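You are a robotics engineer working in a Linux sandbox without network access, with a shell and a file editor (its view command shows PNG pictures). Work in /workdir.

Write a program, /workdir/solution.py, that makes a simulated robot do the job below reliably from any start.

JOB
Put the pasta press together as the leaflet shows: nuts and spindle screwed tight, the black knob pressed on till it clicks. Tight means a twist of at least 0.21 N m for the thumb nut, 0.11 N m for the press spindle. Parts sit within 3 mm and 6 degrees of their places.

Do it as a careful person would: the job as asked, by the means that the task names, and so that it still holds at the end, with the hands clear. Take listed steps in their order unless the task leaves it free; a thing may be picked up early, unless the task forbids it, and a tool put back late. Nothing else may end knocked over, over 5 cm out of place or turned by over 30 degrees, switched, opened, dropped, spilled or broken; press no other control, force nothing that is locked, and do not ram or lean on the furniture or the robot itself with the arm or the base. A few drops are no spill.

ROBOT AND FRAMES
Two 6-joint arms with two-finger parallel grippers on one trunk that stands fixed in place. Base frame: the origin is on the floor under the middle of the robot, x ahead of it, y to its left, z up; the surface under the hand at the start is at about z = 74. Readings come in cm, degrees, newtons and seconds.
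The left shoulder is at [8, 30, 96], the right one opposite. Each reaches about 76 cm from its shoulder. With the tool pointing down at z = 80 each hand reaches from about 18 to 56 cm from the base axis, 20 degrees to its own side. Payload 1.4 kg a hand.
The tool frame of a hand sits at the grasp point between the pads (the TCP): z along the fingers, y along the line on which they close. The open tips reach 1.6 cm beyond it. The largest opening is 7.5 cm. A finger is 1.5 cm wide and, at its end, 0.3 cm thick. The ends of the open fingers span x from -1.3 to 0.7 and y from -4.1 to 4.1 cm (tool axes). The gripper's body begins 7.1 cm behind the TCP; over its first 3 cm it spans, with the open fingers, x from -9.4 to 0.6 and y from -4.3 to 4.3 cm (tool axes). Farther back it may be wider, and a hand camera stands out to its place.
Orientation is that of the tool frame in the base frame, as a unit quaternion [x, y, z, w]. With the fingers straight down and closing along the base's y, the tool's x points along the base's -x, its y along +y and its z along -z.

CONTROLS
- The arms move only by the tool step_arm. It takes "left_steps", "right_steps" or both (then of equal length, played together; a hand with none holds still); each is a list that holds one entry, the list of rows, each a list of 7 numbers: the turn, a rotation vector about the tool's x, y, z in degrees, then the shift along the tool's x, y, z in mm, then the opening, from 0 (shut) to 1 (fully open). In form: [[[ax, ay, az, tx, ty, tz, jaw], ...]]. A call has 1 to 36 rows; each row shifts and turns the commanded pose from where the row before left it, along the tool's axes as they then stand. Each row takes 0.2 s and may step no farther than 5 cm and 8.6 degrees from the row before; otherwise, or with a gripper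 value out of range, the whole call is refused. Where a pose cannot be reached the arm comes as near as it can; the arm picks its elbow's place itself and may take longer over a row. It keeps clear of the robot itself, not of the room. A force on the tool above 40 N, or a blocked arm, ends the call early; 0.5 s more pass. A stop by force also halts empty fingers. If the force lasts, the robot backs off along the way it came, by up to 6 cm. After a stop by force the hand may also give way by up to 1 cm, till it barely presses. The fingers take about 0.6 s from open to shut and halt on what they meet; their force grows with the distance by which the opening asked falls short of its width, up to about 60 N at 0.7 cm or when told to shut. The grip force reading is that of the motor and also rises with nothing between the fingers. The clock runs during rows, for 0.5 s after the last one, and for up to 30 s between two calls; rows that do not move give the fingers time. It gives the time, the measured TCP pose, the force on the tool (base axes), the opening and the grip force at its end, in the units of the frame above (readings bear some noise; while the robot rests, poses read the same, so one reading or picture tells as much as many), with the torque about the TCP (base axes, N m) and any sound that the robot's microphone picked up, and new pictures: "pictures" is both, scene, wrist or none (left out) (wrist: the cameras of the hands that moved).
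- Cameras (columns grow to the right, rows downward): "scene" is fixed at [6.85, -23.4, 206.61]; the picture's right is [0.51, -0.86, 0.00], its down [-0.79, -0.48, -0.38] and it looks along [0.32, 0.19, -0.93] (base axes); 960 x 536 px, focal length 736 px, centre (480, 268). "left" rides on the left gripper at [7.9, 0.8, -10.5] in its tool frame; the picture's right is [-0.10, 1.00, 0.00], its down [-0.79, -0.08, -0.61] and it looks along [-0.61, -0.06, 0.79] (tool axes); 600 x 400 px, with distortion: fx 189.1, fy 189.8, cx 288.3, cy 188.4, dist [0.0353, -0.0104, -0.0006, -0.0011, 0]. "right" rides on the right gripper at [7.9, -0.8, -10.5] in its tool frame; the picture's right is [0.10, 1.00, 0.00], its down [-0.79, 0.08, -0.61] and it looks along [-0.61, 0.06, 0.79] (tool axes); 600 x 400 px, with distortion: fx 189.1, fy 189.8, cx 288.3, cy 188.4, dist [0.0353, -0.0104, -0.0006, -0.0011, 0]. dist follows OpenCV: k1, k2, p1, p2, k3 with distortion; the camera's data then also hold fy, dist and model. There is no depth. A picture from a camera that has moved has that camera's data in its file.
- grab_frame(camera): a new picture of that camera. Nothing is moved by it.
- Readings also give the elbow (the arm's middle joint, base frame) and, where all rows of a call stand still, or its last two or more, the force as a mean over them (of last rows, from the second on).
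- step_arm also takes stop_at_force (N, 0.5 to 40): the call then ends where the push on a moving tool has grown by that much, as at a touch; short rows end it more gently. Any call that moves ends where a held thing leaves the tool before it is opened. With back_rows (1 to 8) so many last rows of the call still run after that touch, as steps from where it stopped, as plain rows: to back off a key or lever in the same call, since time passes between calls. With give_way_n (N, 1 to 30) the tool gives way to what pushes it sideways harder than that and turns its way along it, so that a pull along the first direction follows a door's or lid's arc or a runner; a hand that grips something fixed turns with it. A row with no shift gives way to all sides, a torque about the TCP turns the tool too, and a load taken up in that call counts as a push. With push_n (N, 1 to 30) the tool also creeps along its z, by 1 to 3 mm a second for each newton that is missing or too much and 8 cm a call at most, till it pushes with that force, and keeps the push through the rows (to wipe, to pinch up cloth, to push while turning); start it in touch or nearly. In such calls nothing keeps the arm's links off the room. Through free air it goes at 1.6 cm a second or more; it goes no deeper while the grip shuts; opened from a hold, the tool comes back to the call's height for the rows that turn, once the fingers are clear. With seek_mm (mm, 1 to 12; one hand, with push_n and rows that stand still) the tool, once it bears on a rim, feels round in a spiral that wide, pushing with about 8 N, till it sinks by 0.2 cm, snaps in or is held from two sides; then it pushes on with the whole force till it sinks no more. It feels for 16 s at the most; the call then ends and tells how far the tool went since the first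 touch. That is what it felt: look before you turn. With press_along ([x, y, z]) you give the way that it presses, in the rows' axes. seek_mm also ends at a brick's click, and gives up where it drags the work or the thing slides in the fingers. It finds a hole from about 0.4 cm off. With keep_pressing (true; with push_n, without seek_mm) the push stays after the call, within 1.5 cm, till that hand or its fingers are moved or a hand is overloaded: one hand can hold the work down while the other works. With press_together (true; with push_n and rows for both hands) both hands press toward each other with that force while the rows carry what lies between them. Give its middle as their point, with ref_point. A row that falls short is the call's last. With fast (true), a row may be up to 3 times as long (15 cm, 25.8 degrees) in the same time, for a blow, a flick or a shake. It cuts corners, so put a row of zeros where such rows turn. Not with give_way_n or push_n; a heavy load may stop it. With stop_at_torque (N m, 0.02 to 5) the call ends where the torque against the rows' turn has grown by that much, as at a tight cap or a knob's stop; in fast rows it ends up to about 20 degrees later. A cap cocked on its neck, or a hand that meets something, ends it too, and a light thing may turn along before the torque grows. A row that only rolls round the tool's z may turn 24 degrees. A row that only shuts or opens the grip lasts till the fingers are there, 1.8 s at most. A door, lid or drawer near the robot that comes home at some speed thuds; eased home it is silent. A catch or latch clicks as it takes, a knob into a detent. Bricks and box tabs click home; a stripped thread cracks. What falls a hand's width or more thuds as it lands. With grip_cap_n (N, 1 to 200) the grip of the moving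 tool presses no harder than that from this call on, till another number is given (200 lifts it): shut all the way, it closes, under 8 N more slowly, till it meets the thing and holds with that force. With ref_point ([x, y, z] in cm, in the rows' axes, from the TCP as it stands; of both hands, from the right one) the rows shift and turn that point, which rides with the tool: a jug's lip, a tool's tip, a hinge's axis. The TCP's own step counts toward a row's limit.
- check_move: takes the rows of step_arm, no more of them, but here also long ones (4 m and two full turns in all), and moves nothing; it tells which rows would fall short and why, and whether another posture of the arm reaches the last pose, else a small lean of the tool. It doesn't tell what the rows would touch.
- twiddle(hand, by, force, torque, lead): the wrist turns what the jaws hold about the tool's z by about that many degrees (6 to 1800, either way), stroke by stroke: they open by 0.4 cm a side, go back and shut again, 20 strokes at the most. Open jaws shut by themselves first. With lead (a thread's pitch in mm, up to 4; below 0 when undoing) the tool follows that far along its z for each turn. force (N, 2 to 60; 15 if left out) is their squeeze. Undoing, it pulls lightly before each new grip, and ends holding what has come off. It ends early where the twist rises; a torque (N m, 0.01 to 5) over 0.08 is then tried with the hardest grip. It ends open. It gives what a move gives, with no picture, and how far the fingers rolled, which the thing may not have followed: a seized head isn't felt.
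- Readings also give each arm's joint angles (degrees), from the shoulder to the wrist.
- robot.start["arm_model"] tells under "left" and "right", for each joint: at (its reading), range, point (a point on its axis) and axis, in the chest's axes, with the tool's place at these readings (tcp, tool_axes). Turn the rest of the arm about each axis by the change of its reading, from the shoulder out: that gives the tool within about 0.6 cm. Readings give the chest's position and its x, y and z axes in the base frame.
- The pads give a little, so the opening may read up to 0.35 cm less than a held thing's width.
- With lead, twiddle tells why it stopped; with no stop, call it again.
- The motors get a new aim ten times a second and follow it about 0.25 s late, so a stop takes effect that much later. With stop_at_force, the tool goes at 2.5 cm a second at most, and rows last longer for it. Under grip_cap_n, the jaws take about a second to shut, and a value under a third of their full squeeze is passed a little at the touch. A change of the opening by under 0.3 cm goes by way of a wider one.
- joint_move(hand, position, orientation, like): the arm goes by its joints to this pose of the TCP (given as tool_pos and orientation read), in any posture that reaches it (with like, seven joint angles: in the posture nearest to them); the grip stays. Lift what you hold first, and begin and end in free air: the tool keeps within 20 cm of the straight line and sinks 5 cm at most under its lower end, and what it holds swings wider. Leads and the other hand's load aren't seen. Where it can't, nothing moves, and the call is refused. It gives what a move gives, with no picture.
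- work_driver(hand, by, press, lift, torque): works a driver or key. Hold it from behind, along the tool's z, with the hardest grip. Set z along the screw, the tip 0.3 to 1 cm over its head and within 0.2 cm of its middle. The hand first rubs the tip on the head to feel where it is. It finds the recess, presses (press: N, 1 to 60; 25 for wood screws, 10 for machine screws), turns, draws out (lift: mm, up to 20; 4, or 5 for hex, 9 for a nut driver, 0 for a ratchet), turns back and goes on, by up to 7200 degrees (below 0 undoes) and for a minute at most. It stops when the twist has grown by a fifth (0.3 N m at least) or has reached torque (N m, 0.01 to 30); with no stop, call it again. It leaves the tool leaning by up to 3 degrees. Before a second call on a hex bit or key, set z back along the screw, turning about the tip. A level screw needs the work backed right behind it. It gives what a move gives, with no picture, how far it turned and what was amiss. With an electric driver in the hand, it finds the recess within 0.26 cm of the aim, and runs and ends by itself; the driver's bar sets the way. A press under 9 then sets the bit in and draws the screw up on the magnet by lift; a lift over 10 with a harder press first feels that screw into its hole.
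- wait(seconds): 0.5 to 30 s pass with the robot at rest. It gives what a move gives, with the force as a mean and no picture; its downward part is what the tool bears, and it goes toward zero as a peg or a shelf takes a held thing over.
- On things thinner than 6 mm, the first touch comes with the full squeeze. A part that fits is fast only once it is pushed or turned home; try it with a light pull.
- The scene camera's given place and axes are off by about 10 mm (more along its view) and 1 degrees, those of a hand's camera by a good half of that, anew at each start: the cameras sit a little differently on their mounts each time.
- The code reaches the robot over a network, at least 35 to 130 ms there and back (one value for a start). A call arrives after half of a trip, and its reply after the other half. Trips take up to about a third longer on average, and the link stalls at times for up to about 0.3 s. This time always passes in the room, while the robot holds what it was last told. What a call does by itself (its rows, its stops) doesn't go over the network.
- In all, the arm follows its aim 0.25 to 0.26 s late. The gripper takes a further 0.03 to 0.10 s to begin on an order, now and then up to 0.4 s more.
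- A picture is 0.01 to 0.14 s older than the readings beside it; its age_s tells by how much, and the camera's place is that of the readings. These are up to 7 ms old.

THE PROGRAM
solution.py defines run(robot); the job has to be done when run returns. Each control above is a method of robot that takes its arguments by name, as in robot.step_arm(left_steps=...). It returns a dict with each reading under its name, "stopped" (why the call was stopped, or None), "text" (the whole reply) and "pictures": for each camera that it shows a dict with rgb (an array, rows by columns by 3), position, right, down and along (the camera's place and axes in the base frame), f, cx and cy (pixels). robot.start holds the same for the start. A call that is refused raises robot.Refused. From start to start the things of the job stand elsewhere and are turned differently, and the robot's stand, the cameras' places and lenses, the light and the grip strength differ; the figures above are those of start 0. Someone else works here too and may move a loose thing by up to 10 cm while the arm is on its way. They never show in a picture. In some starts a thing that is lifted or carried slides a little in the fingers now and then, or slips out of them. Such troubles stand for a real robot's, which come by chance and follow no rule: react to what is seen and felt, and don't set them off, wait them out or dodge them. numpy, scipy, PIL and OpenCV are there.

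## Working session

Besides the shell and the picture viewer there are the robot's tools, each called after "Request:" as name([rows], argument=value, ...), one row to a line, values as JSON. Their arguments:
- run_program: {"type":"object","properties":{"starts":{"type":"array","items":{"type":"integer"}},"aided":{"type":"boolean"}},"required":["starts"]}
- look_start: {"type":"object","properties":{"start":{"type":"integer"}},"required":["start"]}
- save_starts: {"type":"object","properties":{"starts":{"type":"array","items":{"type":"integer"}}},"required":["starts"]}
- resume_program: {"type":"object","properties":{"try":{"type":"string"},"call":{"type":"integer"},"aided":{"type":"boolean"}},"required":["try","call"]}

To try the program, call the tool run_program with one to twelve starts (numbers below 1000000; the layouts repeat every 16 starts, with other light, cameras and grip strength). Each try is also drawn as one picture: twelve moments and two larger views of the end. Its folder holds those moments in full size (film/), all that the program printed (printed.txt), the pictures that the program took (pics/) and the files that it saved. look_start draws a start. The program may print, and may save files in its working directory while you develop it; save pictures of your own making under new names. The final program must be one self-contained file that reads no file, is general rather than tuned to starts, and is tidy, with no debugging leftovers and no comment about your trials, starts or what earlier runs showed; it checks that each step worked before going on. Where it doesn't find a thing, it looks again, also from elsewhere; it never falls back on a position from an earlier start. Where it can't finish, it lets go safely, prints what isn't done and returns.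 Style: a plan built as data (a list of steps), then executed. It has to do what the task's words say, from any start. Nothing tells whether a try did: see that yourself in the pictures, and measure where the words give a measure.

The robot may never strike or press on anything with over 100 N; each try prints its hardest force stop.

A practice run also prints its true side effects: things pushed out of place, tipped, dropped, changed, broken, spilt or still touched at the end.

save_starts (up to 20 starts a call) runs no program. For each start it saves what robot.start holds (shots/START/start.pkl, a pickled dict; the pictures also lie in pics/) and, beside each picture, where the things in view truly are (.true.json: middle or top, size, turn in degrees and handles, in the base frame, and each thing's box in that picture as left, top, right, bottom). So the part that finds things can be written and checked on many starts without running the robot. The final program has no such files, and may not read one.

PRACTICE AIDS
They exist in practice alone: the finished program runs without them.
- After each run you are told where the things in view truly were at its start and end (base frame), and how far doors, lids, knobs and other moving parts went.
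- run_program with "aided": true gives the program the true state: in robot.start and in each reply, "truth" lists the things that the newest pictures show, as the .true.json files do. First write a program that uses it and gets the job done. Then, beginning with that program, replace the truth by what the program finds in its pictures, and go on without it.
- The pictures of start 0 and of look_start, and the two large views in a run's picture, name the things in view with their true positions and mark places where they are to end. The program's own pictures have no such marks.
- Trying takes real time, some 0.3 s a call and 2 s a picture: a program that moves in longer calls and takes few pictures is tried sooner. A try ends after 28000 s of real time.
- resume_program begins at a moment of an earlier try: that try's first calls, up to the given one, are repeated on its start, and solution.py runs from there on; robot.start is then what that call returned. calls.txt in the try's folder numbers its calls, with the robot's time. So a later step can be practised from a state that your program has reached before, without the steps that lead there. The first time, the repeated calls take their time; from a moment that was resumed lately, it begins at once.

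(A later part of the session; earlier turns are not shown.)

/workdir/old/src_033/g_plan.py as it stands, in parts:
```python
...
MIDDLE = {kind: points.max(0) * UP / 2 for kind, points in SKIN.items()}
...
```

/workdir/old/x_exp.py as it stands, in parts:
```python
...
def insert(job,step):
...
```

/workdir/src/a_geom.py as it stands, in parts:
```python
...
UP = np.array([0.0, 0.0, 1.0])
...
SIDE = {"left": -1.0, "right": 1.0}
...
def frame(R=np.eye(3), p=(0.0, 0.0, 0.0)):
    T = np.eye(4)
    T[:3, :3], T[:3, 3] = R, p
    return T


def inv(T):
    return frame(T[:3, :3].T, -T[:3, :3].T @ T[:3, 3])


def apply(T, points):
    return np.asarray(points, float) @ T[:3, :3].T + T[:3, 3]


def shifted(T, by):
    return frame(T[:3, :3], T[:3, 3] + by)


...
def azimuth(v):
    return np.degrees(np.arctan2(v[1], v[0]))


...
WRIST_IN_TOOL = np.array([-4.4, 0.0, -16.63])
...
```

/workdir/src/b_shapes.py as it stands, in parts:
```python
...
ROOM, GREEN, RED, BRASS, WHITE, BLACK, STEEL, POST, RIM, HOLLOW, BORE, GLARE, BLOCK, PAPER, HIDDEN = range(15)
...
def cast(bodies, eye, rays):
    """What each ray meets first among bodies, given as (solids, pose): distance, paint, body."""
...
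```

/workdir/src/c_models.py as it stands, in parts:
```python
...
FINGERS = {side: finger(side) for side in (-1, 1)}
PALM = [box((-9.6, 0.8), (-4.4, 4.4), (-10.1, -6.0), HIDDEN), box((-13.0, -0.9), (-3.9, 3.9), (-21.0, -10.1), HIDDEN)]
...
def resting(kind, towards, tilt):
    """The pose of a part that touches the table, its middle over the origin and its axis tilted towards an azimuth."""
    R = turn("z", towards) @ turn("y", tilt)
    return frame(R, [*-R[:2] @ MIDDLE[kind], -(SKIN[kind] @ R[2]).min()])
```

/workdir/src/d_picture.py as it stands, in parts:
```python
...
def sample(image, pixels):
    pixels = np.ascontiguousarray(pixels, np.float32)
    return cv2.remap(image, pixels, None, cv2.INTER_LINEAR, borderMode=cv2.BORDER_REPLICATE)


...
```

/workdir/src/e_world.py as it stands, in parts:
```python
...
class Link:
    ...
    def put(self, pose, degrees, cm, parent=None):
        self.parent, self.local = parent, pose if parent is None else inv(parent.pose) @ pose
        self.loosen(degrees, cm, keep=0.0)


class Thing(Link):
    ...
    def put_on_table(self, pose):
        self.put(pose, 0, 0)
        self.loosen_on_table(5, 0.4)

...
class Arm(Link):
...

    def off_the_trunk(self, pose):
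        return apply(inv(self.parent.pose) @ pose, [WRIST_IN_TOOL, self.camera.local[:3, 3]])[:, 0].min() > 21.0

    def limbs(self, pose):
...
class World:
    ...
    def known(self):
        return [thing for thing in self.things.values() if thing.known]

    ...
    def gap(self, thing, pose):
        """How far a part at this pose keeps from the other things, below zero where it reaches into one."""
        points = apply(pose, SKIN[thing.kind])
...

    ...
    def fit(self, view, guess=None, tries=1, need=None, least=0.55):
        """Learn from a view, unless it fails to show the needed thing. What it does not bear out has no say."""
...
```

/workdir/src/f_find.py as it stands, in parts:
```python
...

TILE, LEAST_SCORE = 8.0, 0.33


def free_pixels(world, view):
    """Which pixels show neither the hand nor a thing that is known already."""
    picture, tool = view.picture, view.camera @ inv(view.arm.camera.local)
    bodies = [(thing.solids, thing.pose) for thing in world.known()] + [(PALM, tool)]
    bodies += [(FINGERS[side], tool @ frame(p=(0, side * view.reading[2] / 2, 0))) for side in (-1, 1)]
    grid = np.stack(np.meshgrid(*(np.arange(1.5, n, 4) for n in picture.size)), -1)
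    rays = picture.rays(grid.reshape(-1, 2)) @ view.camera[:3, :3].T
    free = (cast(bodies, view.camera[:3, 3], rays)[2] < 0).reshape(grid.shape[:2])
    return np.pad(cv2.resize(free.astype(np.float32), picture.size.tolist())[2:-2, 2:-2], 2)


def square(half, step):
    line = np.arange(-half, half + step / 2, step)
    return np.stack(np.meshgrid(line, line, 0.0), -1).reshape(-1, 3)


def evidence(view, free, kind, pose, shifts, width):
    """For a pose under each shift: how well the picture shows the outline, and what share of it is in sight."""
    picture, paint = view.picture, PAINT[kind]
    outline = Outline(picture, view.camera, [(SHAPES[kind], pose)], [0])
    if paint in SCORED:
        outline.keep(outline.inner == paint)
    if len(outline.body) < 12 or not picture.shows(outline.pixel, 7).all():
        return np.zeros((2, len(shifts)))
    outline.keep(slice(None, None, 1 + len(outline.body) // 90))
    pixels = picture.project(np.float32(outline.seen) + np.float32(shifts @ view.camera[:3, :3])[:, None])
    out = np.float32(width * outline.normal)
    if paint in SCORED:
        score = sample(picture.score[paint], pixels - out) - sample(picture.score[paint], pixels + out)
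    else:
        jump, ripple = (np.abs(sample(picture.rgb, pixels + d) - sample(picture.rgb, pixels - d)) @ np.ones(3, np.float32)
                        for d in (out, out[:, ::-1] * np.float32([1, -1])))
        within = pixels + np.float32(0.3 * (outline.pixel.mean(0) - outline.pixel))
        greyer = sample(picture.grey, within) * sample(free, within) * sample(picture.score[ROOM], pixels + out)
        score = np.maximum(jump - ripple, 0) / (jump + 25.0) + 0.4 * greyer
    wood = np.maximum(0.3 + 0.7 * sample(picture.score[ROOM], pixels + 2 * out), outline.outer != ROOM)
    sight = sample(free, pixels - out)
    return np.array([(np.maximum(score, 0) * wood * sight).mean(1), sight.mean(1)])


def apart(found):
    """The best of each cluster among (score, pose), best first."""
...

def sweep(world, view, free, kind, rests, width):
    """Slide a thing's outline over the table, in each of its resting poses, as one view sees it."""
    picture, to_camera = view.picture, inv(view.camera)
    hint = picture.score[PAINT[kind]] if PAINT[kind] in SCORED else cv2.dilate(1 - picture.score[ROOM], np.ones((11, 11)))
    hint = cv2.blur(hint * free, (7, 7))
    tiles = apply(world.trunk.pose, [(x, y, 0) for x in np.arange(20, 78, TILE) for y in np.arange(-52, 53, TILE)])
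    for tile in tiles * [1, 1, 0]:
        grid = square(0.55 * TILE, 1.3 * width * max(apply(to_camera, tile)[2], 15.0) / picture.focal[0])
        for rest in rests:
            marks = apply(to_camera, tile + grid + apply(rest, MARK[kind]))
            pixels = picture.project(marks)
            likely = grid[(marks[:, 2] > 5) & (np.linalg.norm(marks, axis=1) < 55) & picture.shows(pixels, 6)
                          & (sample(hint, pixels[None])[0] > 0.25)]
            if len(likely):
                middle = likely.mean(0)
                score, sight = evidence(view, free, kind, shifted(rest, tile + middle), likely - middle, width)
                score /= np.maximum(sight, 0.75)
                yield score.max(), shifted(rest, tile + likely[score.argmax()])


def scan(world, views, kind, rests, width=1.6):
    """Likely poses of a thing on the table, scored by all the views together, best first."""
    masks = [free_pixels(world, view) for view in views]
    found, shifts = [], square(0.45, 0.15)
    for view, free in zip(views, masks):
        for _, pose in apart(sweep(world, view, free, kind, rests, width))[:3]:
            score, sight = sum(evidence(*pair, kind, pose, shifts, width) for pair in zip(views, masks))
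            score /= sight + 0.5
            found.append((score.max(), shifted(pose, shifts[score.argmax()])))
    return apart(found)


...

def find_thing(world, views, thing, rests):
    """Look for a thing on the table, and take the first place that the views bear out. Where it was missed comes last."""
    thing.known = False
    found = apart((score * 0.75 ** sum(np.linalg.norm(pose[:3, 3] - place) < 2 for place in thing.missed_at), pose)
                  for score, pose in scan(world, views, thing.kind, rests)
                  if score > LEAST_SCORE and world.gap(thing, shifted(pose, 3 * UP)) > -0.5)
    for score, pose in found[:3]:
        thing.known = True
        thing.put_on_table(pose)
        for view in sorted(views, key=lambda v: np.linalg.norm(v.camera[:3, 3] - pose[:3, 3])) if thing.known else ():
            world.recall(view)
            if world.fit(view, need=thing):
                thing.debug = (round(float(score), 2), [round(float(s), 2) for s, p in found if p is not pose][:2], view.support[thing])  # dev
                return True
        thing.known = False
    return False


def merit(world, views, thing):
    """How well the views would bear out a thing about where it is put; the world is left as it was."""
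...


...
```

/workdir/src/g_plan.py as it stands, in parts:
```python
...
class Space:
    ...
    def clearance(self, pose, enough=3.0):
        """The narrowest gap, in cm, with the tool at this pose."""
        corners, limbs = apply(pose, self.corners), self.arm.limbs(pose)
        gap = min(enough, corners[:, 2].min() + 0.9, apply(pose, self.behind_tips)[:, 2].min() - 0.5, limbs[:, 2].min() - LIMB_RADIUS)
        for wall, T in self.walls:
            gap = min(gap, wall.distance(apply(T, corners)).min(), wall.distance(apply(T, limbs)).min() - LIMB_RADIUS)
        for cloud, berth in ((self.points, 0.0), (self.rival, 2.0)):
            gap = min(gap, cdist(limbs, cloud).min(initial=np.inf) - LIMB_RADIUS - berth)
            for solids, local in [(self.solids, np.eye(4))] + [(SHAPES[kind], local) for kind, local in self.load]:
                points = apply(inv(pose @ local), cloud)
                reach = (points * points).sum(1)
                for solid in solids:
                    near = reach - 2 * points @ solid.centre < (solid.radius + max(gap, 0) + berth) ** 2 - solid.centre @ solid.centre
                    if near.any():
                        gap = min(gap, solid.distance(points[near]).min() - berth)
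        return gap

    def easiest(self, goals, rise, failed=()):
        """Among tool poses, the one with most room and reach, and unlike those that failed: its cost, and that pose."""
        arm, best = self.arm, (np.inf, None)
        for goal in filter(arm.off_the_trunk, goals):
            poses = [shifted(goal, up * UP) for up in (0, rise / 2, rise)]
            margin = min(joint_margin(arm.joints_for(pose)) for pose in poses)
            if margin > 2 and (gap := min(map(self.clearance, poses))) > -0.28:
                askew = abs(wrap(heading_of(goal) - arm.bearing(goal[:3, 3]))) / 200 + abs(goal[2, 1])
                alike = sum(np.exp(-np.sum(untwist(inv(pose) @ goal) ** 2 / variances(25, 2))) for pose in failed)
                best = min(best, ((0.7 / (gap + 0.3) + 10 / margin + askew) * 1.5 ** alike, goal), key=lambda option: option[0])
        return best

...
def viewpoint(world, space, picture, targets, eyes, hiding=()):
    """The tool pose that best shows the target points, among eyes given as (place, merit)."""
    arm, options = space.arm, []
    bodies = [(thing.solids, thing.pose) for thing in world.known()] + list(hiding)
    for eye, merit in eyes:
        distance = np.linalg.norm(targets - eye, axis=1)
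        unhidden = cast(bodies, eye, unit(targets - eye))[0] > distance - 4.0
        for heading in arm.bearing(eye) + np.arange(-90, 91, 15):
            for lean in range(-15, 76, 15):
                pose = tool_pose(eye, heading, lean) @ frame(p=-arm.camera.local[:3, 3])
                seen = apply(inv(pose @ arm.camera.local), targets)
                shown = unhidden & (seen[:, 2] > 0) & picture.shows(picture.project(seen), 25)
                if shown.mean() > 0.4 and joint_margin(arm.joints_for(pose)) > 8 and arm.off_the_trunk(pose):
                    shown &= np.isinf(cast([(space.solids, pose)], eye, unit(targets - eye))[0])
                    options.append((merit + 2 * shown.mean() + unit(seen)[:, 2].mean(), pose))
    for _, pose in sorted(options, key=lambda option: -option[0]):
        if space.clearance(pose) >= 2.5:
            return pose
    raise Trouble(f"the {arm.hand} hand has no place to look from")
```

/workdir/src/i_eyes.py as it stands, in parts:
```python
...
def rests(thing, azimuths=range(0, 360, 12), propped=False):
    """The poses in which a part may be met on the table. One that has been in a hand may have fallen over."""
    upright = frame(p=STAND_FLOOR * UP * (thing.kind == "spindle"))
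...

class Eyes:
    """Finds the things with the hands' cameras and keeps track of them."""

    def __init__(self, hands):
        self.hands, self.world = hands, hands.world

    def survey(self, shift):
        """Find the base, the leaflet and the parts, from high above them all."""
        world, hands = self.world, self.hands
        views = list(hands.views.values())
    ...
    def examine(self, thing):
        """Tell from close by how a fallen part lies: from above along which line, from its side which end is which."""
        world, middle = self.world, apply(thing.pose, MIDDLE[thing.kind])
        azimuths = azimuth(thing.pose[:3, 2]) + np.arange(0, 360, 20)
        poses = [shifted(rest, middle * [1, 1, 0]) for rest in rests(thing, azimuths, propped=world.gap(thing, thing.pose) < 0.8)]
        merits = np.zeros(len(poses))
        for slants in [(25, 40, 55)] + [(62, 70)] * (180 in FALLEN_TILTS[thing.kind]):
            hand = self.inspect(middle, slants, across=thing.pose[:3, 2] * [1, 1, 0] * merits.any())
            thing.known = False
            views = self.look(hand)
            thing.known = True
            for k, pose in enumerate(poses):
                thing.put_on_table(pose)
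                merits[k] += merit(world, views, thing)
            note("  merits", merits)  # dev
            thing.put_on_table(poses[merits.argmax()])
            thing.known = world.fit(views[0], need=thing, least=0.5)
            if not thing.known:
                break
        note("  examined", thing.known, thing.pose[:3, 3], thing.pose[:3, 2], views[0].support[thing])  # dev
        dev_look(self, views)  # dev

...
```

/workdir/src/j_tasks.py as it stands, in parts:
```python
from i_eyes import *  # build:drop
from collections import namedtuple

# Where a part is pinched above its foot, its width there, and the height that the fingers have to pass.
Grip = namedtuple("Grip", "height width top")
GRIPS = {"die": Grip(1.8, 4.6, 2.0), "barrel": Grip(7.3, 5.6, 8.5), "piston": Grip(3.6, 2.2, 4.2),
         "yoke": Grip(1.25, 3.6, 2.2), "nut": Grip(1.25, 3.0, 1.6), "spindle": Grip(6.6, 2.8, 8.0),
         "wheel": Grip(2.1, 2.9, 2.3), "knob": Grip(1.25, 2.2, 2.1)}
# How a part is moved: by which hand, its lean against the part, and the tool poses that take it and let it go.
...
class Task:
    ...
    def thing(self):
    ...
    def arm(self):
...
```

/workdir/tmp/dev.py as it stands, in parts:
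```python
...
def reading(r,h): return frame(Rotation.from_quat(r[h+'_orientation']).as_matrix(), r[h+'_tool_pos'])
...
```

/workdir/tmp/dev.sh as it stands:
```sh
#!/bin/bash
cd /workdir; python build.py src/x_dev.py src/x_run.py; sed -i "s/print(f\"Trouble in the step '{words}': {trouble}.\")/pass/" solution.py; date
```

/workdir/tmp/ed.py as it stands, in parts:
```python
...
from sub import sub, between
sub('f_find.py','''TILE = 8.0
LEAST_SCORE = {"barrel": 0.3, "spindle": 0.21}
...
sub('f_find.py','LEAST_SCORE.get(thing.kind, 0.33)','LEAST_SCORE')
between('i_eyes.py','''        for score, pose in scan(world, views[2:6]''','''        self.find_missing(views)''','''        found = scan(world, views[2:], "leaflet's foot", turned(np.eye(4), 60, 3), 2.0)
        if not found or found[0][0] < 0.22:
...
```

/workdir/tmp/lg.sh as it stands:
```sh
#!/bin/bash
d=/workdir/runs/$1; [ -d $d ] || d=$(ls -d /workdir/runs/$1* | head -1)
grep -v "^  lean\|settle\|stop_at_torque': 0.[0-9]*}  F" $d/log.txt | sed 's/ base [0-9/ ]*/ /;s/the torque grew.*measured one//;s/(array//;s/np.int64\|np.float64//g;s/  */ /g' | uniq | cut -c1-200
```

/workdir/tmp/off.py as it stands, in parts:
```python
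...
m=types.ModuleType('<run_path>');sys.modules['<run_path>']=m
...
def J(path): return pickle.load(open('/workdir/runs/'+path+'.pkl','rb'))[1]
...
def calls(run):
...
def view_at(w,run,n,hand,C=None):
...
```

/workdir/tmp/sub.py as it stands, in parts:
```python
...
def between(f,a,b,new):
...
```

View /workdir/runs/036_start13/film.png

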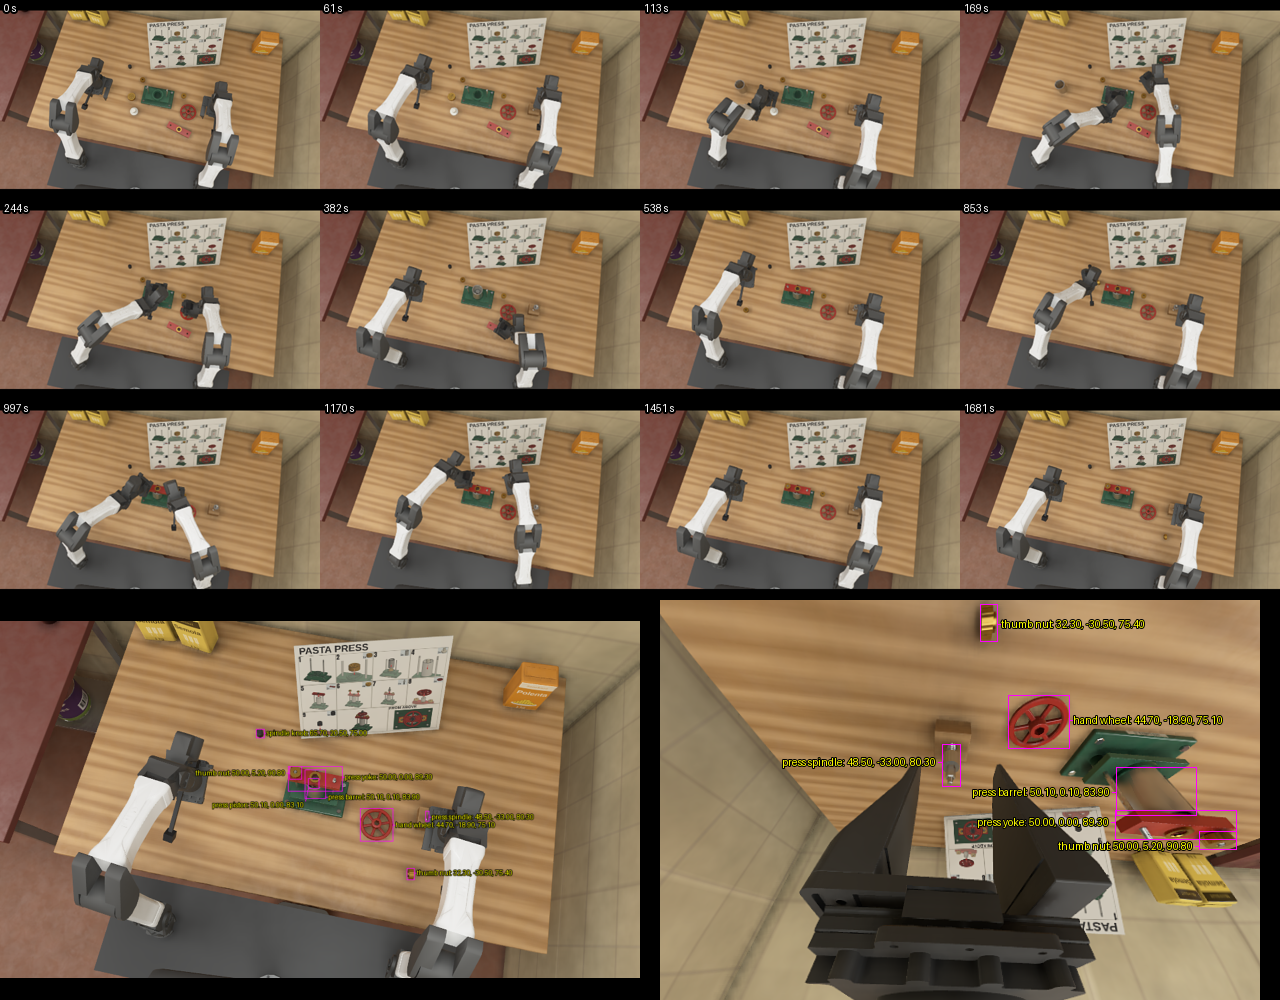

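```bash
cd /workdir; export OMP_NUM_THREADS=1; python - <<'E'
import sys; sys.path.insert(0,'tmp'); from sub import sub, between
sub('e_world.py','''    def off_the_trunk(self, pose):
        return apply(inv(self.parent.pose) @ pose, [WRIST_IN_TOOL, self.camera.local[:3, 3]])[:, 0].min() > 21.0
''','''    def gap_to_trunk(self, pose):
        return apply(inv(self.parent.pose) @ pose, [WRIST_IN_TOOL, self.camera.local[:3, 3]])[:, 0].min() - 20.3
''')
sub('g_plan.py','''        for wall, T in self.walls:''','''        gap = min(gap, self.arm.gap_to_trunk(pose))
        for wall, T in self.walls:''')
sub('g_plan.py','for goal in filter(arm.off_the_trunk, goals):','for goal in goals:')
sub('g_plan.py',' > 8 and arm.off_the_trunk(pose):',' > 8:')
sub('f_find.py','''TILE, LEAST_SCORE = 8.0, 0.33
''','''from collections import namedtuple

TILE, LEAST_SCORE = 8.0, 0.33
# What a part may lie on: its height, how far it reaches from the press's axis along x and y, and its paint.
Floor = namedtuple("Floor", "z reach paint")
TABLE, LEDGES = Floor(0.0, np.inf, ROOM), [Floor(1.35, (5.7, 9.2), GREEN), Floor(16.0, (2.0, 7.1), RED)]
''')
between('f_find.py','def free_pixels','def square','''def backdrop(world, view, floor):
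    """Which pixels show neither the hand nor a known thing above a floor, and which look like that floor or the table."""
    picture, tool, eye = view.picture, view.camera @ inv(view.arm.camera.local), view.camera[:3, 3]
    bodies = [(thing.solids, thing.pose) for thing in world.known()] + [(PALM, tool)]
    bodies += [(FINGERS[side], tool @ frame(p=(0, side * view.reading[2] / 2, 0))) for side in (-1, 1)]
    grid = np.stack(np.meshgrid(*(np.arange(1.5, n, 4) for n in picture.size)), -1)
    rays = picture.rays(grid.reshape(-1, 2)) @ view.camera[:3, :3].T
    depth, _, owner = cast(bodies, eye, rays)
    free = (owner < 0) | (eye[2] + np.minimum(depth, 999) * rays[:, 2] < floor.z + 0.1)
    free = cv2.resize(free.reshape(grid.shape[:2]).astype(np.float32), picture.size.tolist())
    return np.pad(free[2:-2, 2:-2], 2), picture.score[[ROOM, floor.paint]].max(0)


''')
sub('f_find.py','def evidence(view, free, kind,','def evidence(view, free, ground, kind,')
sub('f_find.py','''    wood = np.maximum(0.3 + 0.7 * sample(picture.score[ROOM], pixels + 2 * out), outline.outer != ROOM)''','''    alone = np.maximum(0.3 + 0.7 * sample(ground, pixels + 2 * out), outline.outer != ROOM)''')
sub('f_find.py','* wood * sight','* alone * sight')
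sub('f_find.py','''def sweep(world, view, free, kind, rests, width):
    """Slide a thing's outline over the table,''','''def sweep(world, view, free, ground, kind, rests, width, floor):
    """Slide a thing's outline over a floor,''')
sub('f_find.py','''    for tile in tiles * [1, 1, 0]:
        grid = square(0.55 * TILE, 1.3 * width * max(apply(to_camera, tile)[2], 15.0) / picture.focal[0])
        for rest in rests:
''','''    for tile in tiles * [1, 1, 0] + floor.z * UP:
        grid = square(0.55 * TILE, 1.3 * width * max(apply(to_camera, tile)[2], 15.0) / picture.focal[0])
        grid = grid[(np.abs(tile + grid)[:, :2] < floor.reach).all(1)]
        for rest in rests if len(grid) else ():
''')
sub('f_find.py','evidence(view, free, kind, shifted','evidence(view, free, ground, kind, shifted')
between('f_find.py','def scan(','            score /= sight + 0.5','''def scan(world, views, kind, rests, width=1.6, floor=TABLE):
    """Likely poses of a thing on a floor, scored by all the views together, best first."""
    sights = [(view, *backdrop(world, view, floor)) for view in views]
    found, shifts = [], square(0.45, 0.15)
    for first in sights:
        for _, pose in apart(sweep(world, *first, kind, rests, width, floor))[:3]:
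            score, sight = sum(evidence(*each, kind, pose, shifts, width) for each in sights)
''')
sub('f_find.py','''                  for score, pose in scan(world, views, thing.kind, rests)
''','''                  for floor in floors(thing) for score, pose in scan(world, views, thing.kind, rests, floor=floor)
''')
sub('f_find.py','''def find_thing(world, views, thing, rests):
    """Look for a thing on the table, and take''','''def floors(thing):
    return [TABLE] + LEDGES * (thing.handled and thing.kind in ("nut", "knob"))


def find_thing(world, views, thing, rests):
    """Look for a thing, and take''')
sub('f_find.py','''and world.gap(thing, shifted(pose, 3 * UP)) > -0.5)''','''and max(world.gap(thing, shifted(pose, up * UP)) for up in (0, 3)) > -0.6)''')
E
tmp/dev.sh; cat > tmp/ledge.py <<'E'
exec(open('/workdir/tmp/off.py').read())
import re
m.note=lambda *a:None
def truth(r): return [(np.array(t['centre'])-[50,-5,74],t['tilt']) for t in r.get('truth',[]) if t['name']=='thumb nut']
for run in sys.argv[1:]:
    run,ks=run.split(':'); C=calls(run); L=open(f'/workdir/runs/{run}/log.txt').read().split('== 5 ')[1]
    ends=[int(x) for x in re.findall(r'#(\d+) look nut.*\n  find',L)]
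    both=[k for k,(kw,r) in C.items() if 'pictures' in kw and 'left_steps' in kw and 'right_steps' in kw]
    for k in map(int,ks.split(',')):
        e=ends[k]; ns=[n for n in both if n<=e][-3:]
        saves=[(int(n),s) for s,n in re.findall(r'SAVED (s\d+) call (\d+)',open(f'/workdir/runs/{run}/log.txt').read()) if int(n)<e]
        w=J(run+'/'+saves[-1][1]).world; t=w.things['left nut' if saves[-1][1]=='s5' else 'right nut']; t.known=False; t.handled=True
        views=[]
        for n in ns:
            for h in SIDE: v=view_at(w,run,n,h,C); w.fit(v); views.append(v)
        t0=time.time(); print(run,e,truth(C[e][1]))
        for f in floors(t): print('   ',f.z,[(round(float(s),2),apply(p,MIDDLE['nut']).round(1),round(p[2,2])) for s,p in scan(w,views,'nut',rests(t),floor=f)[:2]])
        print('   ->',find_thing(w,views,t,rests(t)),apply(t.pose,MIDDLE['nut']),round(time.time()-t0),flush=True)
E
(python tmp/ledge.py 036_start1:0,1 036_start4:1,2,5 036_start13:3 > tmp/o0.txt & python tmp/ledge.py 036_start7:0,3,5,7 036_start10:1 034_start66:0 > tmp/o1.txt; wait); cat tmp/o0.txt tmp/o1.txt | sed 's/array//g;s/  */ /g'
```

```text
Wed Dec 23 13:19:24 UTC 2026
036_start1 169 [(([-1.9, 8.9, 2.2]), 0), (([ 1.6, -14.6, 0.8]), 0)]
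 0.0 [(0.36, ([-1.3, 9.4, 1.5]), 0), (0.27, ([-1.4, 10. , 1.5]), 0)]
 1.35 [(0.56, ([-1.7, 8.7, 2.2]), -1)]
 16.0 []
 -> True [-1.7 8.59 2.15] 14
036_start1 184 [(([-1.9, 8.9, 2.2]), 0), (([ 1.6, -14.6, 0.8]), 0)]
 0.0 [(0.31, ([-1.4, 9.6, 1.5]), 0), (0.18, ([-1.1, 10.3, 0.8]), 1)]
 1.35 [(0.56, ([-1.7, 8.6, 2.2]), -1)]
 16.0 []
 -> True [-1.72 8.62 2.15] 14
036_start4 232 [(([1.2, 8.4, 2.2]), 180), (([ 3. , -18.9, 0.8]), 0)]
 0.0 []
 1.35 [(0.65, ([1.2, 8.5, 2.2]), -1), (0.17, ([2.1, 7.3, 2.2]), 1)]
 16.0 [(0.03, ([ 0.8, 0.9, 16.8]), -1), (0.01, ([-0.6, 1.8, 17.5]), 0)]
 -> True [1.17 8.41 2.15] 11
036_start4 246 [(([1.2, 8.4, 2.2]), 180), (([ 3. , -18.9, 0.8]), 0)]
 0.0 []
 1.35 [(0.58, ([1.1, 8.5, 2.2]), -1), (0.07, ([0.7, 6.7, 2.2]), 1)]
 16.0 []
 -> True [1.23 8.37 2.15] 9
036_start4 329 [(([1.2, 8.4, 2.2]), 180), (([-12.9, -18.8, 0.8]), 0)]
 0.0 [(0.71, ([-12.9, -19.1, 0.8]), -1), (0.2, ([0.9, 9. , 1.5]), 0)]
 1.35 [(0.5, ([0.9, 8.8, 2.2]), 1), (0.49, ([0.3, 9.1, 2.8]), 0)]
 16.0 []
 -> True [-12.87 -18.74 0.8 ] 11
036_start13 277 [(([ 0. , 15.4, 1.1]), 30), (([ 3.7, -9.7, 0.8]), 0)]
 0.0 [(0.53, ([ 0.4, 10.4, 0.8]), -1), (0.11, ([-0.8, 11. , 1.5]), 0)]
 1.35 [(0.07, ([-0.3, 9.6, 2.2]), -1)]
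 16.0 [(0.01, ([-0. , 1.9, 17.5]), 0)]
 -> True [ 0.4 10.47 0.8 ] 9
036_start7 177 [(([0.8, 8.8, 2.2]), 0), (([ 1.1, -17.6, 0.8]), 0)]
 0.0 [(0.34, ([1.6, 8.9, 1.5]), 0), (0.33, ([ 1.2, -18.1, 1.5]), 0)]
 1.35 [(0.57, ([0.9, 8.7, 2.2]), 1), (0.46, ([0.4, 9.3, 2.8]), 0)]
 16.0 []
 -> True [0.85 8.74 2.15] 13
036_start7 232 [(([0.8, 8.8, 2.2]), 0), (([ 0.3, 3.4, 16.8]), 0)]
 0.0 [(0.25, ([1.3, 9.6, 1.5]), 0), (0.06, ([ 3. , 11.6, 0.8]), 1)]
 1.35 [(0.56, ([1. , 8.7, 2.2]), -1), (0.21, ([2. , 7.4, 2.2]), 1)]
 16.0 [(0.33, ([-0.1, 3.6, 17.5]), 0), (0.16, ([-1.2, 5.6, 17.5]), 0)]
 -> True [1.09 8.54 2.15] 15
036_start7 261 [(([0.8, 8.8, 2.2]), 0), (([ 0.3, 3.4, 16.8]), 0)]
 0.0 [(0.27, ([1. , 9.5, 1.5]), 0), (0.14, ([ 1.9, 10.8, 0.8]), -1)]
 1.35 [(0.6, ([0.7, 8.7, 2.2]), 1), (0.47, ([0.4, 9.2, 2.8]), 0)]
 16.0 [(0.29, ([ 0.6, 3.2, 16.8]), -1), (0.21, ([-0.9, 5.4, 17.5]), 0)]
 -> True [0.84 8.73 2.15] 15
036_start7 291 [(([0.8, 8.8, 2.2]), 0), (([ 0.3, 3.4, 16.8]), 0)]
 0.0 [(0.26, ([0.9, 9. , 1.5]), 0), (0.1, ([2. , 8.8, 0.8]), 1)]
 1.35 [(0.58, ([0.8, 8.7, 2.2]), 1), (0.37, ([0.3, 8.2, 2.8]), 0)]
 16.0 [(0.28, ([ 0.7, 3.2, 16.8]), -1), (0.14, ([-0.7, 5.3, 17.5]), 0)]
 -> True [0.84 8.73 2.15] 11
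036_start10 203 [(([-0.7, 8.8, 2.2]), 0), (([12.9, -7.7, 0.8]), 0)]
 0.0 [(0.4, ([-0.3, 9.4, 1.5]), 0), (0.18, ([ 0.6, 10.8, 0.8]), -1)]
 1.35 [(0.64, ([-0.7, 8.7, 2.2]), 1), (0.48, ([-1.1, 9.1, 2.8]), 0)]
 16.0 []
 -> True [-0.64 8.78 2.15] 10
034_start66 166 [(([7.1, 8.8, 1.4]), 151), (([ 0.5, -18.2, 0.8]), 0)]
 0.0 [(0.56, ([7.3, 8.5, 0.8]), -1), (0.5, ([6.3, 9.4, 1.5]), 0)]
 1.35 [(0.43, ([6.1, 9.4, 2.2]), -1)]
 16.0 []Traceback (most recent call last):
  File "/workdir/tmp/ledge.py", line 18, in <module>
    print('   ->',find_thing(w,views,t,rests(t)),apply(t.pose,MIDDLE['nut']),round(time.time()-t0),flush=True)
                  ~~~~~~~~~~^^^^^^^^^^^^^^^^^^^^
  File "/workdir/solution.py", line 868, in find_thing
    found = apart((score * 0.75 ** sum(np.linalg.norm(pose[:3, 3] - place) < 2 for place in thing.missed_at), pose)
                  for floor in floors(thing) for score, pose in scan(world, views, thing.kind, rests, floor=floor)
                  if score > LEAST_SCORE and max(world.gap(thing, shifted(pose, up * UP)) for up in (0, 3)) > -0.6)
  File "/workdir/solution.py", line 797, in apart
    for score, pose in sorted(found, key=lambda entry: -entry[0])[:200]:
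                       ~~~~~~^^^^^^^^^^^^^^^^^^^^^^^^^^^^^^^^^^^^
  File "/workdir/solution.py", line 868, in <genexpr>
    found = apart((score * 0.75 ** sum(np.linalg.norm(pose[:3, 3] - place) < 2 for place in thing.missed_at), pose)
                                                                                            ^^^^^^^^^^^^^^^
AttributeError: 'Thing' object has no attribute 'missed_at'
```

```bash
cd /workdir; export OMP_NUM_THREADS=1; python - <<'E'
import sys; sys.path.insert(0,'tmp'); from sub import sub, between
sub('i_eyes.py','''class Eyes:
''','''def rests_nearby(world, thing):
    """The poses that a fallen part may have about where it was found."""
    middle, azimuths = apply(thing.pose, MIDDLE[thing.kind]), azimuth(thing.pose[:3, 2]) + np.arange(0, 360, 20)
    poses = [shifted(rest, [*middle[:2], floor.z]) for floor in floors(thing)
             if -1 < middle[2] - floor.z < 7 and (np.abs(middle[:2]) < floor.reach).all()
             for rest in rests(thing, azimuths, propped=floor is TABLE and world.gap(thing, thing.pose) < 0.8)]
    return [thing.pose] + [pose for pose in poses if world.gap(thing, pose) > -0.55]


class Eyes:
''')
between('i_eyes.py','        azimuths = azimuth(thing.pose[:3, 2]) + np.arange(0, 360, 20)\n','        merits = np.zeros','        poses = rests_nearby(world, thing)\n')
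sub('j_tasks.py','from collections import namedtuple\n','')
E
tmp/dev.sh; cat > tmp/ex2.py <<'E'
exec(open('/workdir/tmp/off.py').read())
import re
m.note=lambda *a:None
def truth(r): return [(np.array(t['centre'])-[50,-5,74],t['tilt']) for t in r.get('truth',[]) if t['name']=='thumb nut']
rng=np.random.default_rng(0)
for run in sys.argv[1:]:
    run,most=run.split(':'); most=int(most); C=calls(run); full=open(f'/workdir/runs/{run}/log.txt').read(); L=full.split('== 5 ')[1]
    groups=[[int(x) for x in re.findall(r'#(\d+) look nut.*\n  merits',part)] for part in L.split('  examined')]
    for ns in [g for g in groups if len(g)==2][:most]:
        saves=[(int(n),s) for s,n in re.findall(r'SAVED (s\d+) call (\d+)',full) if int(n)<ns[0]]
        w=J(run+'/'+saves[-1][1]).world; t=w.things['left nut' if saves[-1][1]=='s5' else 'right nut']; t.known=True; t.handled=True
        p,tilt=min(truth(C[ns[0]][1]),key=lambda e:np.linalg.norm(e[0]-[0,8,2]))
        t.put(shifted(resting('nut',0,180-tilt),np.r_[p[:2]+rng.normal(0,.15,2),1.35]),0,0)
        poses=rests_nearby(w,t); merits=np.zeros(len(poses)); print(run,ns,p,tilt,len(poses))
        for n in ns:
            t.known=False; v=view_at(w,run,n,'left' if 'left_steps' in C[n][0] else 'right',C); w.fit(v); t.known=True; t0=time.time()
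            for k,p in enumerate(poses): t.put_on_table(p); merits[k]+=merit(w,[v],t)
            t.put_on_table(poses[merits.argmax()]); ok=w.fit(v,need=t,least=.5)
            print('   ',round(time.time()-t0),[(round(merits[k],2),round(np.degrees(np.arccos(poses[k][2,2]))),round(apply(poses[k],MIDDLE['nut'])[2],1)) for k in np.argsort(-merits)[:4]],ok,'%d/%d'%v.support[t],flush=True)
E
(python tmp/ex2.py 036_start1:3 036_start4:5 > tmp/o0.txt & python tmp/ex2.py 036_start7:3 036_start10:4 > tmp/o1.txt; wait); cat tmp/o0.txt tmp/o1.txt | sed 's/np.float64//g;s/  */ /g'
```

```text
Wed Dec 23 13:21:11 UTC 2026
036_start1 [172, 174] [-1.9 8.9 2.2] 0 50
 15 [((0.94), 0, (2.2)), ((0.52), 180, (2.2)), ((0.52), 180, (2.2)), ((0.48), 130, (1.6))] True 77/82
 26 [((1.75), 0, (2.2)), ((1.1), 180, (2.2)), ((1.1), 180, (2.2)), ((1.03), 50, (1.4))] True 62/76
036_start1 [187, 189] [-1.9 8.9 2.2] 0 52
 19 [((0.91), 0, (2.2)), ((0.52), 180, (2.2)), ((0.52), 180, (2.2)), ((0.44), 130, (1.6))] True 73/80
 18 [((1.75), 0, (2.2)), ((1.0), 180, (2.2)), ((1.0), 180, (2.2)), ((0.79), 90, (2.8))] True 73/83
036_start1 [216, 219] [-1.9 8.9 2.2] 0 54
 18 [((0.89), 0, (2.2)), ((0.47), 50, (1.4)), ((0.46), 180, (2.2)), ((0.46), 180, (2.2))] True 75/84
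 37 [((1.67), 0, (2.2)), ((1.04), 50, (1.4)), ((1.01), 180, (2.2)), ((1.01), 180, (2.2))] True 62/80
036_start4 [206, 208] [ 0.3 14.8 0.8] 0 21
 6 [((0.96), 0, (0.8)), ((0.94), 180, (0.8)), ((0.4), 90, (1.5)), ((0.38), 90, (1.5))] True 75/78
 9 [((1.9), 0, (0.8)), ((1.66), 180, (0.8)), ((0.89), 90, (1.5)), ((0.86), 90, (1.5))] True 72/77
036_start4 [290, 292] [1.2 8.4 2.2] 180 40
 5 [((0.0), 0, (2.2)), ((0.0), 0, (0.8)), ((0.0), 130, (1.6)), ((0.0), 130, (1.6))] False 0/0
 6 [((0.0), 0, (2.2)), ((0.0), 0, (0.8)), ((0.0), 130, (1.6)), ((0.0), 130, (1.6))] False 0/0
036_start4 [316, 318] [1.2 8.4 2.2] 180 40
 5 [((0.0), 0, (2.2)), ((0.0), 0, (0.8)), ((0.0), 130, (1.6)), ((0.0), 130, (1.6))] False 0/0
 14 [((0.39), 90, (2.8)), ((0.33), 0, (2.2)), ((0.33), 0, (2.2)), ((0.28), 90, (2.8))] False 7/12
036_start4 [581, 583] [1.2 8.4 2.2] 180 40
 10 [((0.82), 0, (2.2)), ((0.82), 0, (2.2)), ((0.8), 180, (2.2)), ((0.6), 130, (1.6))] True 69/84
 21 [((1.71), 180, (2.2)), ((1.37), 0, (2.2)), ((1.37), 0, (2.2)), ((1.24), 130, (1.6))] True 61/67
036_start4 [610, 612] [1.2 8.4 2.2] 180 40
 10 [((0.93), 180, (2.2)), ((0.82), 0, (2.2)), ((0.82), 0, (2.2)), ((0.63), 130, (1.6))] True 63/68
 21 [((1.86), 180, (2.2)), ((1.45), 0, (2.2)), ((1.45), 0, (2.2)), ((1.26), 130, (1.6))] True 83/89
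036_start7 [180, 182] [0.8 8.8 2.2] 0 44
 15 [((0.92), 0, (2.2)), ((0.75), 90, (2.8)), ((0.72), 90, (2.8)), ((0.59), 180, (2.2))] True 76/83
 29 [((1.71), 0, (2.2)), ((1.14), 50, (1.4)), ((1.13), 90, (2.8)), ((1.11), 180, (2.2))] True 62/79
036_start7 [249, 251] [0.8 8.8 2.2] 0 46
 17 [((0.94), 0, (2.2)), ((0.79), 90, (2.8)), ((0.73), 90, (2.8)), ((0.72), 90, (2.8))] True 80/85
 29 [((1.67), 0, (2.2)), ((1.05), 90, (2.8)), ((1.0), 90, (2.8)), ((1.0), 180, (2.2))] True 60/84
036_start7 [278, 280] [0.8 8.8 2.2] 0 46
 18 [((0.93), 0, (2.2)), ((0.7), 90, (2.8)), ((0.68), 90, (2.8)), ((0.61), 90, (2.8))] True 78/84
 29 [((1.69), 0, (2.2)), ((1.01), 90, (2.8)), ((0.99), 50, (1.4)), ((0.99), 50, (1.4))] True 59/77
036_start10 [174, 176] [ 2.1 20.5 0.8] 0 21
 10 [((0.97), 0, (0.8)), ((0.89), 180, (0.8)), ((0.48), 90, (1.5)), ((0.44), 90, (1.5))] True 75/77
 11 [((1.95), 0, (0.8)), ((1.44), 180, (0.8)), ((0.91), 90, (1.5)), ((0.8), 90, (1.5))] True 67/69
036_start10 [206, 208] [-0.7 8.8 2.2] 0 42
 13 [((0.77), 0, (2.2)), ((0.48), 180, (2.2)), ((0.48), 180, (2.2)), ((0.42), 90, (2.8))] True 63/82
 22 [((1.57), 0, (2.2)), ((1.06), 50, (1.4)), ((1.0), 50, (1.4)), ((0.99), 180, (2.2))] True 66/82
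036_start10 [245, 247] [-1.7 8.9 2.2] 0 50
 12 [((0.88), 0, (2.2)), ((0.46), 90, (2.8)), ((0.45), 180, (2.2)), ((0.45), 180, (2.2))] True 71/81
 13 [((1.69), 0, (2.2)), ((0.96), 180, (2.2)), ((0.96), 180, (2.2)), ((0.8), 90, (2.8))] True 68/84
036_start10 [260, 262] [-1.7 8.9 2.2] 0 50
 18 [((0.9), 0, (2.2)), ((0.53), 180, (2.2)), ((0.53), 180, (2.2)), ((0.46), 130, (1.6))] True 70/79
 30 [((1.54), 0, (2.2)), ((1.12), 180, (2.2)), ((1.12), 180, (2.2)), ((0.97), 50, (1.4))] True 51/79
```

```bash
cd /workdir; export OMP_NUM_THREADS=1; tmp/lg.sh 036_start1 | grep -A7 "examined True \[-13.46\|examined True \[-17.95" | cut -c1-150; tmp/lg.sh 035_start66 | grep -m1 -B6 "not seen" | cut -c1-150;  tmp/lg.sh 036_start1 | grep -B4 -A2 "examined False \[-18.24" | cut -c1-190
```

```text
 examined True [-17.95 -6.96 0. ] [0. 0. 1.] ((88), (92))
 #494 look nut [-17.95 -6.96 0. ] [0. 0.] 88/92 true [-17.9 -6.9 0. ] 0 -135.0
 grip 2.72 right 30 40.0 44.85 True [-0.5 0. -0.87] [-0.5 0. -0.87]
 #497 look nut [-17.94 -6.92 0. ] [0. 0.] 65/68 true [-17.9 -6.9 0. ] 0 -135.0
TROUBLE the nut is not seen where it was
 #502 look nut [-17.94 -6.91 0. ] [0. 0.] 28/29 34/34 true [-17.9 -6.9 0. ] 0 -135.0
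 #505 look nut [-17.94 -6.88 0. ] [0. 0.] 33/34 0/0 true [-17.9 -6.9 0. ] 0 -135.0
 #508 look nut [-17.94 -6.88 0. ] [0. 0.] 0/0 0/0 true [-17.9 -6.9 0. ] 0 -135.0
--
 examined True [-13.46 -0.3 1.6 ] [ 0. 0. -1.] ((57), (60))
 #614 look nut [-1.15 8.02 0. ] [0. 0.] 2/12 true [-1.9 8.9 1.4] 0 -125.0
 grip 7.9 left 50 -75.0 -34.1 True [-0.77 0. -0.64] [-0.77 0. -0.64]
 #618 look nut [-1.15 8.02 0. ] [0. 0.] 0/39 true [-1.9 8.9 1.4] 0 -125.0
TROUBLE the nut is not seen where it was
 #623 look nut [-1.15 8.02 0. ] [0. 0.] 0/0 0/0 true [-1.9 8.9 1.4] 0 -125.0
 #626 look nut [-1.15 8.02 0. ] [0. 0.] 0/0 0/0 true [-1.9 8.9 1.4] 0 -125.0
 #629 look nut [-1.15 8.02 0. ] [0. 0.] 0/0 0/0 true [-1.9 8.9 1.4] 0 -125.0
 0.64 0.61 0.63 0.53 0.52 0.59 0.43 0.6 0.52 0.79 0.87 1.22 1.15 0.92 0.97 0.56 0.51 0.65 0.52 0.6 0.6 0.44 0.28 0.58 0.61 0.62 0.47 0.81 0.92 0.95 1.
 0.57 0.72 0.62 0.67 0.74 0.55 0.49 0.53 0.41 0.42 0.68 0.89 0.84 0.64 0.97 0.86 0.55 0.55 0.66 0.7 0.76 0.75 0.84 0.75 0.74 0.68 0.74 0.71 0.74 0.65 
 examined True [7.6 8.78 2.08] [-0.42 -0.02 -0.91] ((61), (80))
 #1017 look nut [7.6 8.78 2.08] [-24.2 -1. ] 61/80 true [ 7.1 8.8 -0.1] 151 8.0
 grip 11.81 left -115 -29.96 -110.9 False [-0.68 -0.24 -0.7 ] [ 0.42 0. -0.91]
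 #1021 look nut [7.6 8.78 2.08] [-24.2 -1. ] 28/63 true [ 7.1 8.8 -0.1] 151 8.0
TROUBLE the nut is not seen where it was
 #468 look nut [ 1.39 -14.79 4.4 ] [-10.9 6.5] 24/45 true [ 1.5 -14.8 2.7] 2 -78.0
 #471 look nut [-17.19 -9.51 5.19] [-19.5 51.5] 33/49 true [-17.5 -8.6 2.7] 64 -140.0
 #479 look nut [-17.28 -9.31 1.72] [-19.2 52.2] 0/0 true [-17.9 -6.9 0. ] 0 -135.0
 merits [0.03 0.42 0.33 0.01 0.28 0.27 0.27 0.38 0. 0.34 0. 0.25 0. 0.43 0.02 0.49 0.37 0.43 0.44 0.02]
 examined False [-18.24 -8.99 1.48] [0.86 0.5 0. ] ((30), (61))
 #479 look nut [-18.24 -8.99 1.48] [49.5 28.9] 30/61 true [-17.9 -6.9 0. ] 0 -135.0
TROUBLE the left nut lay so that it had to be turned first
```

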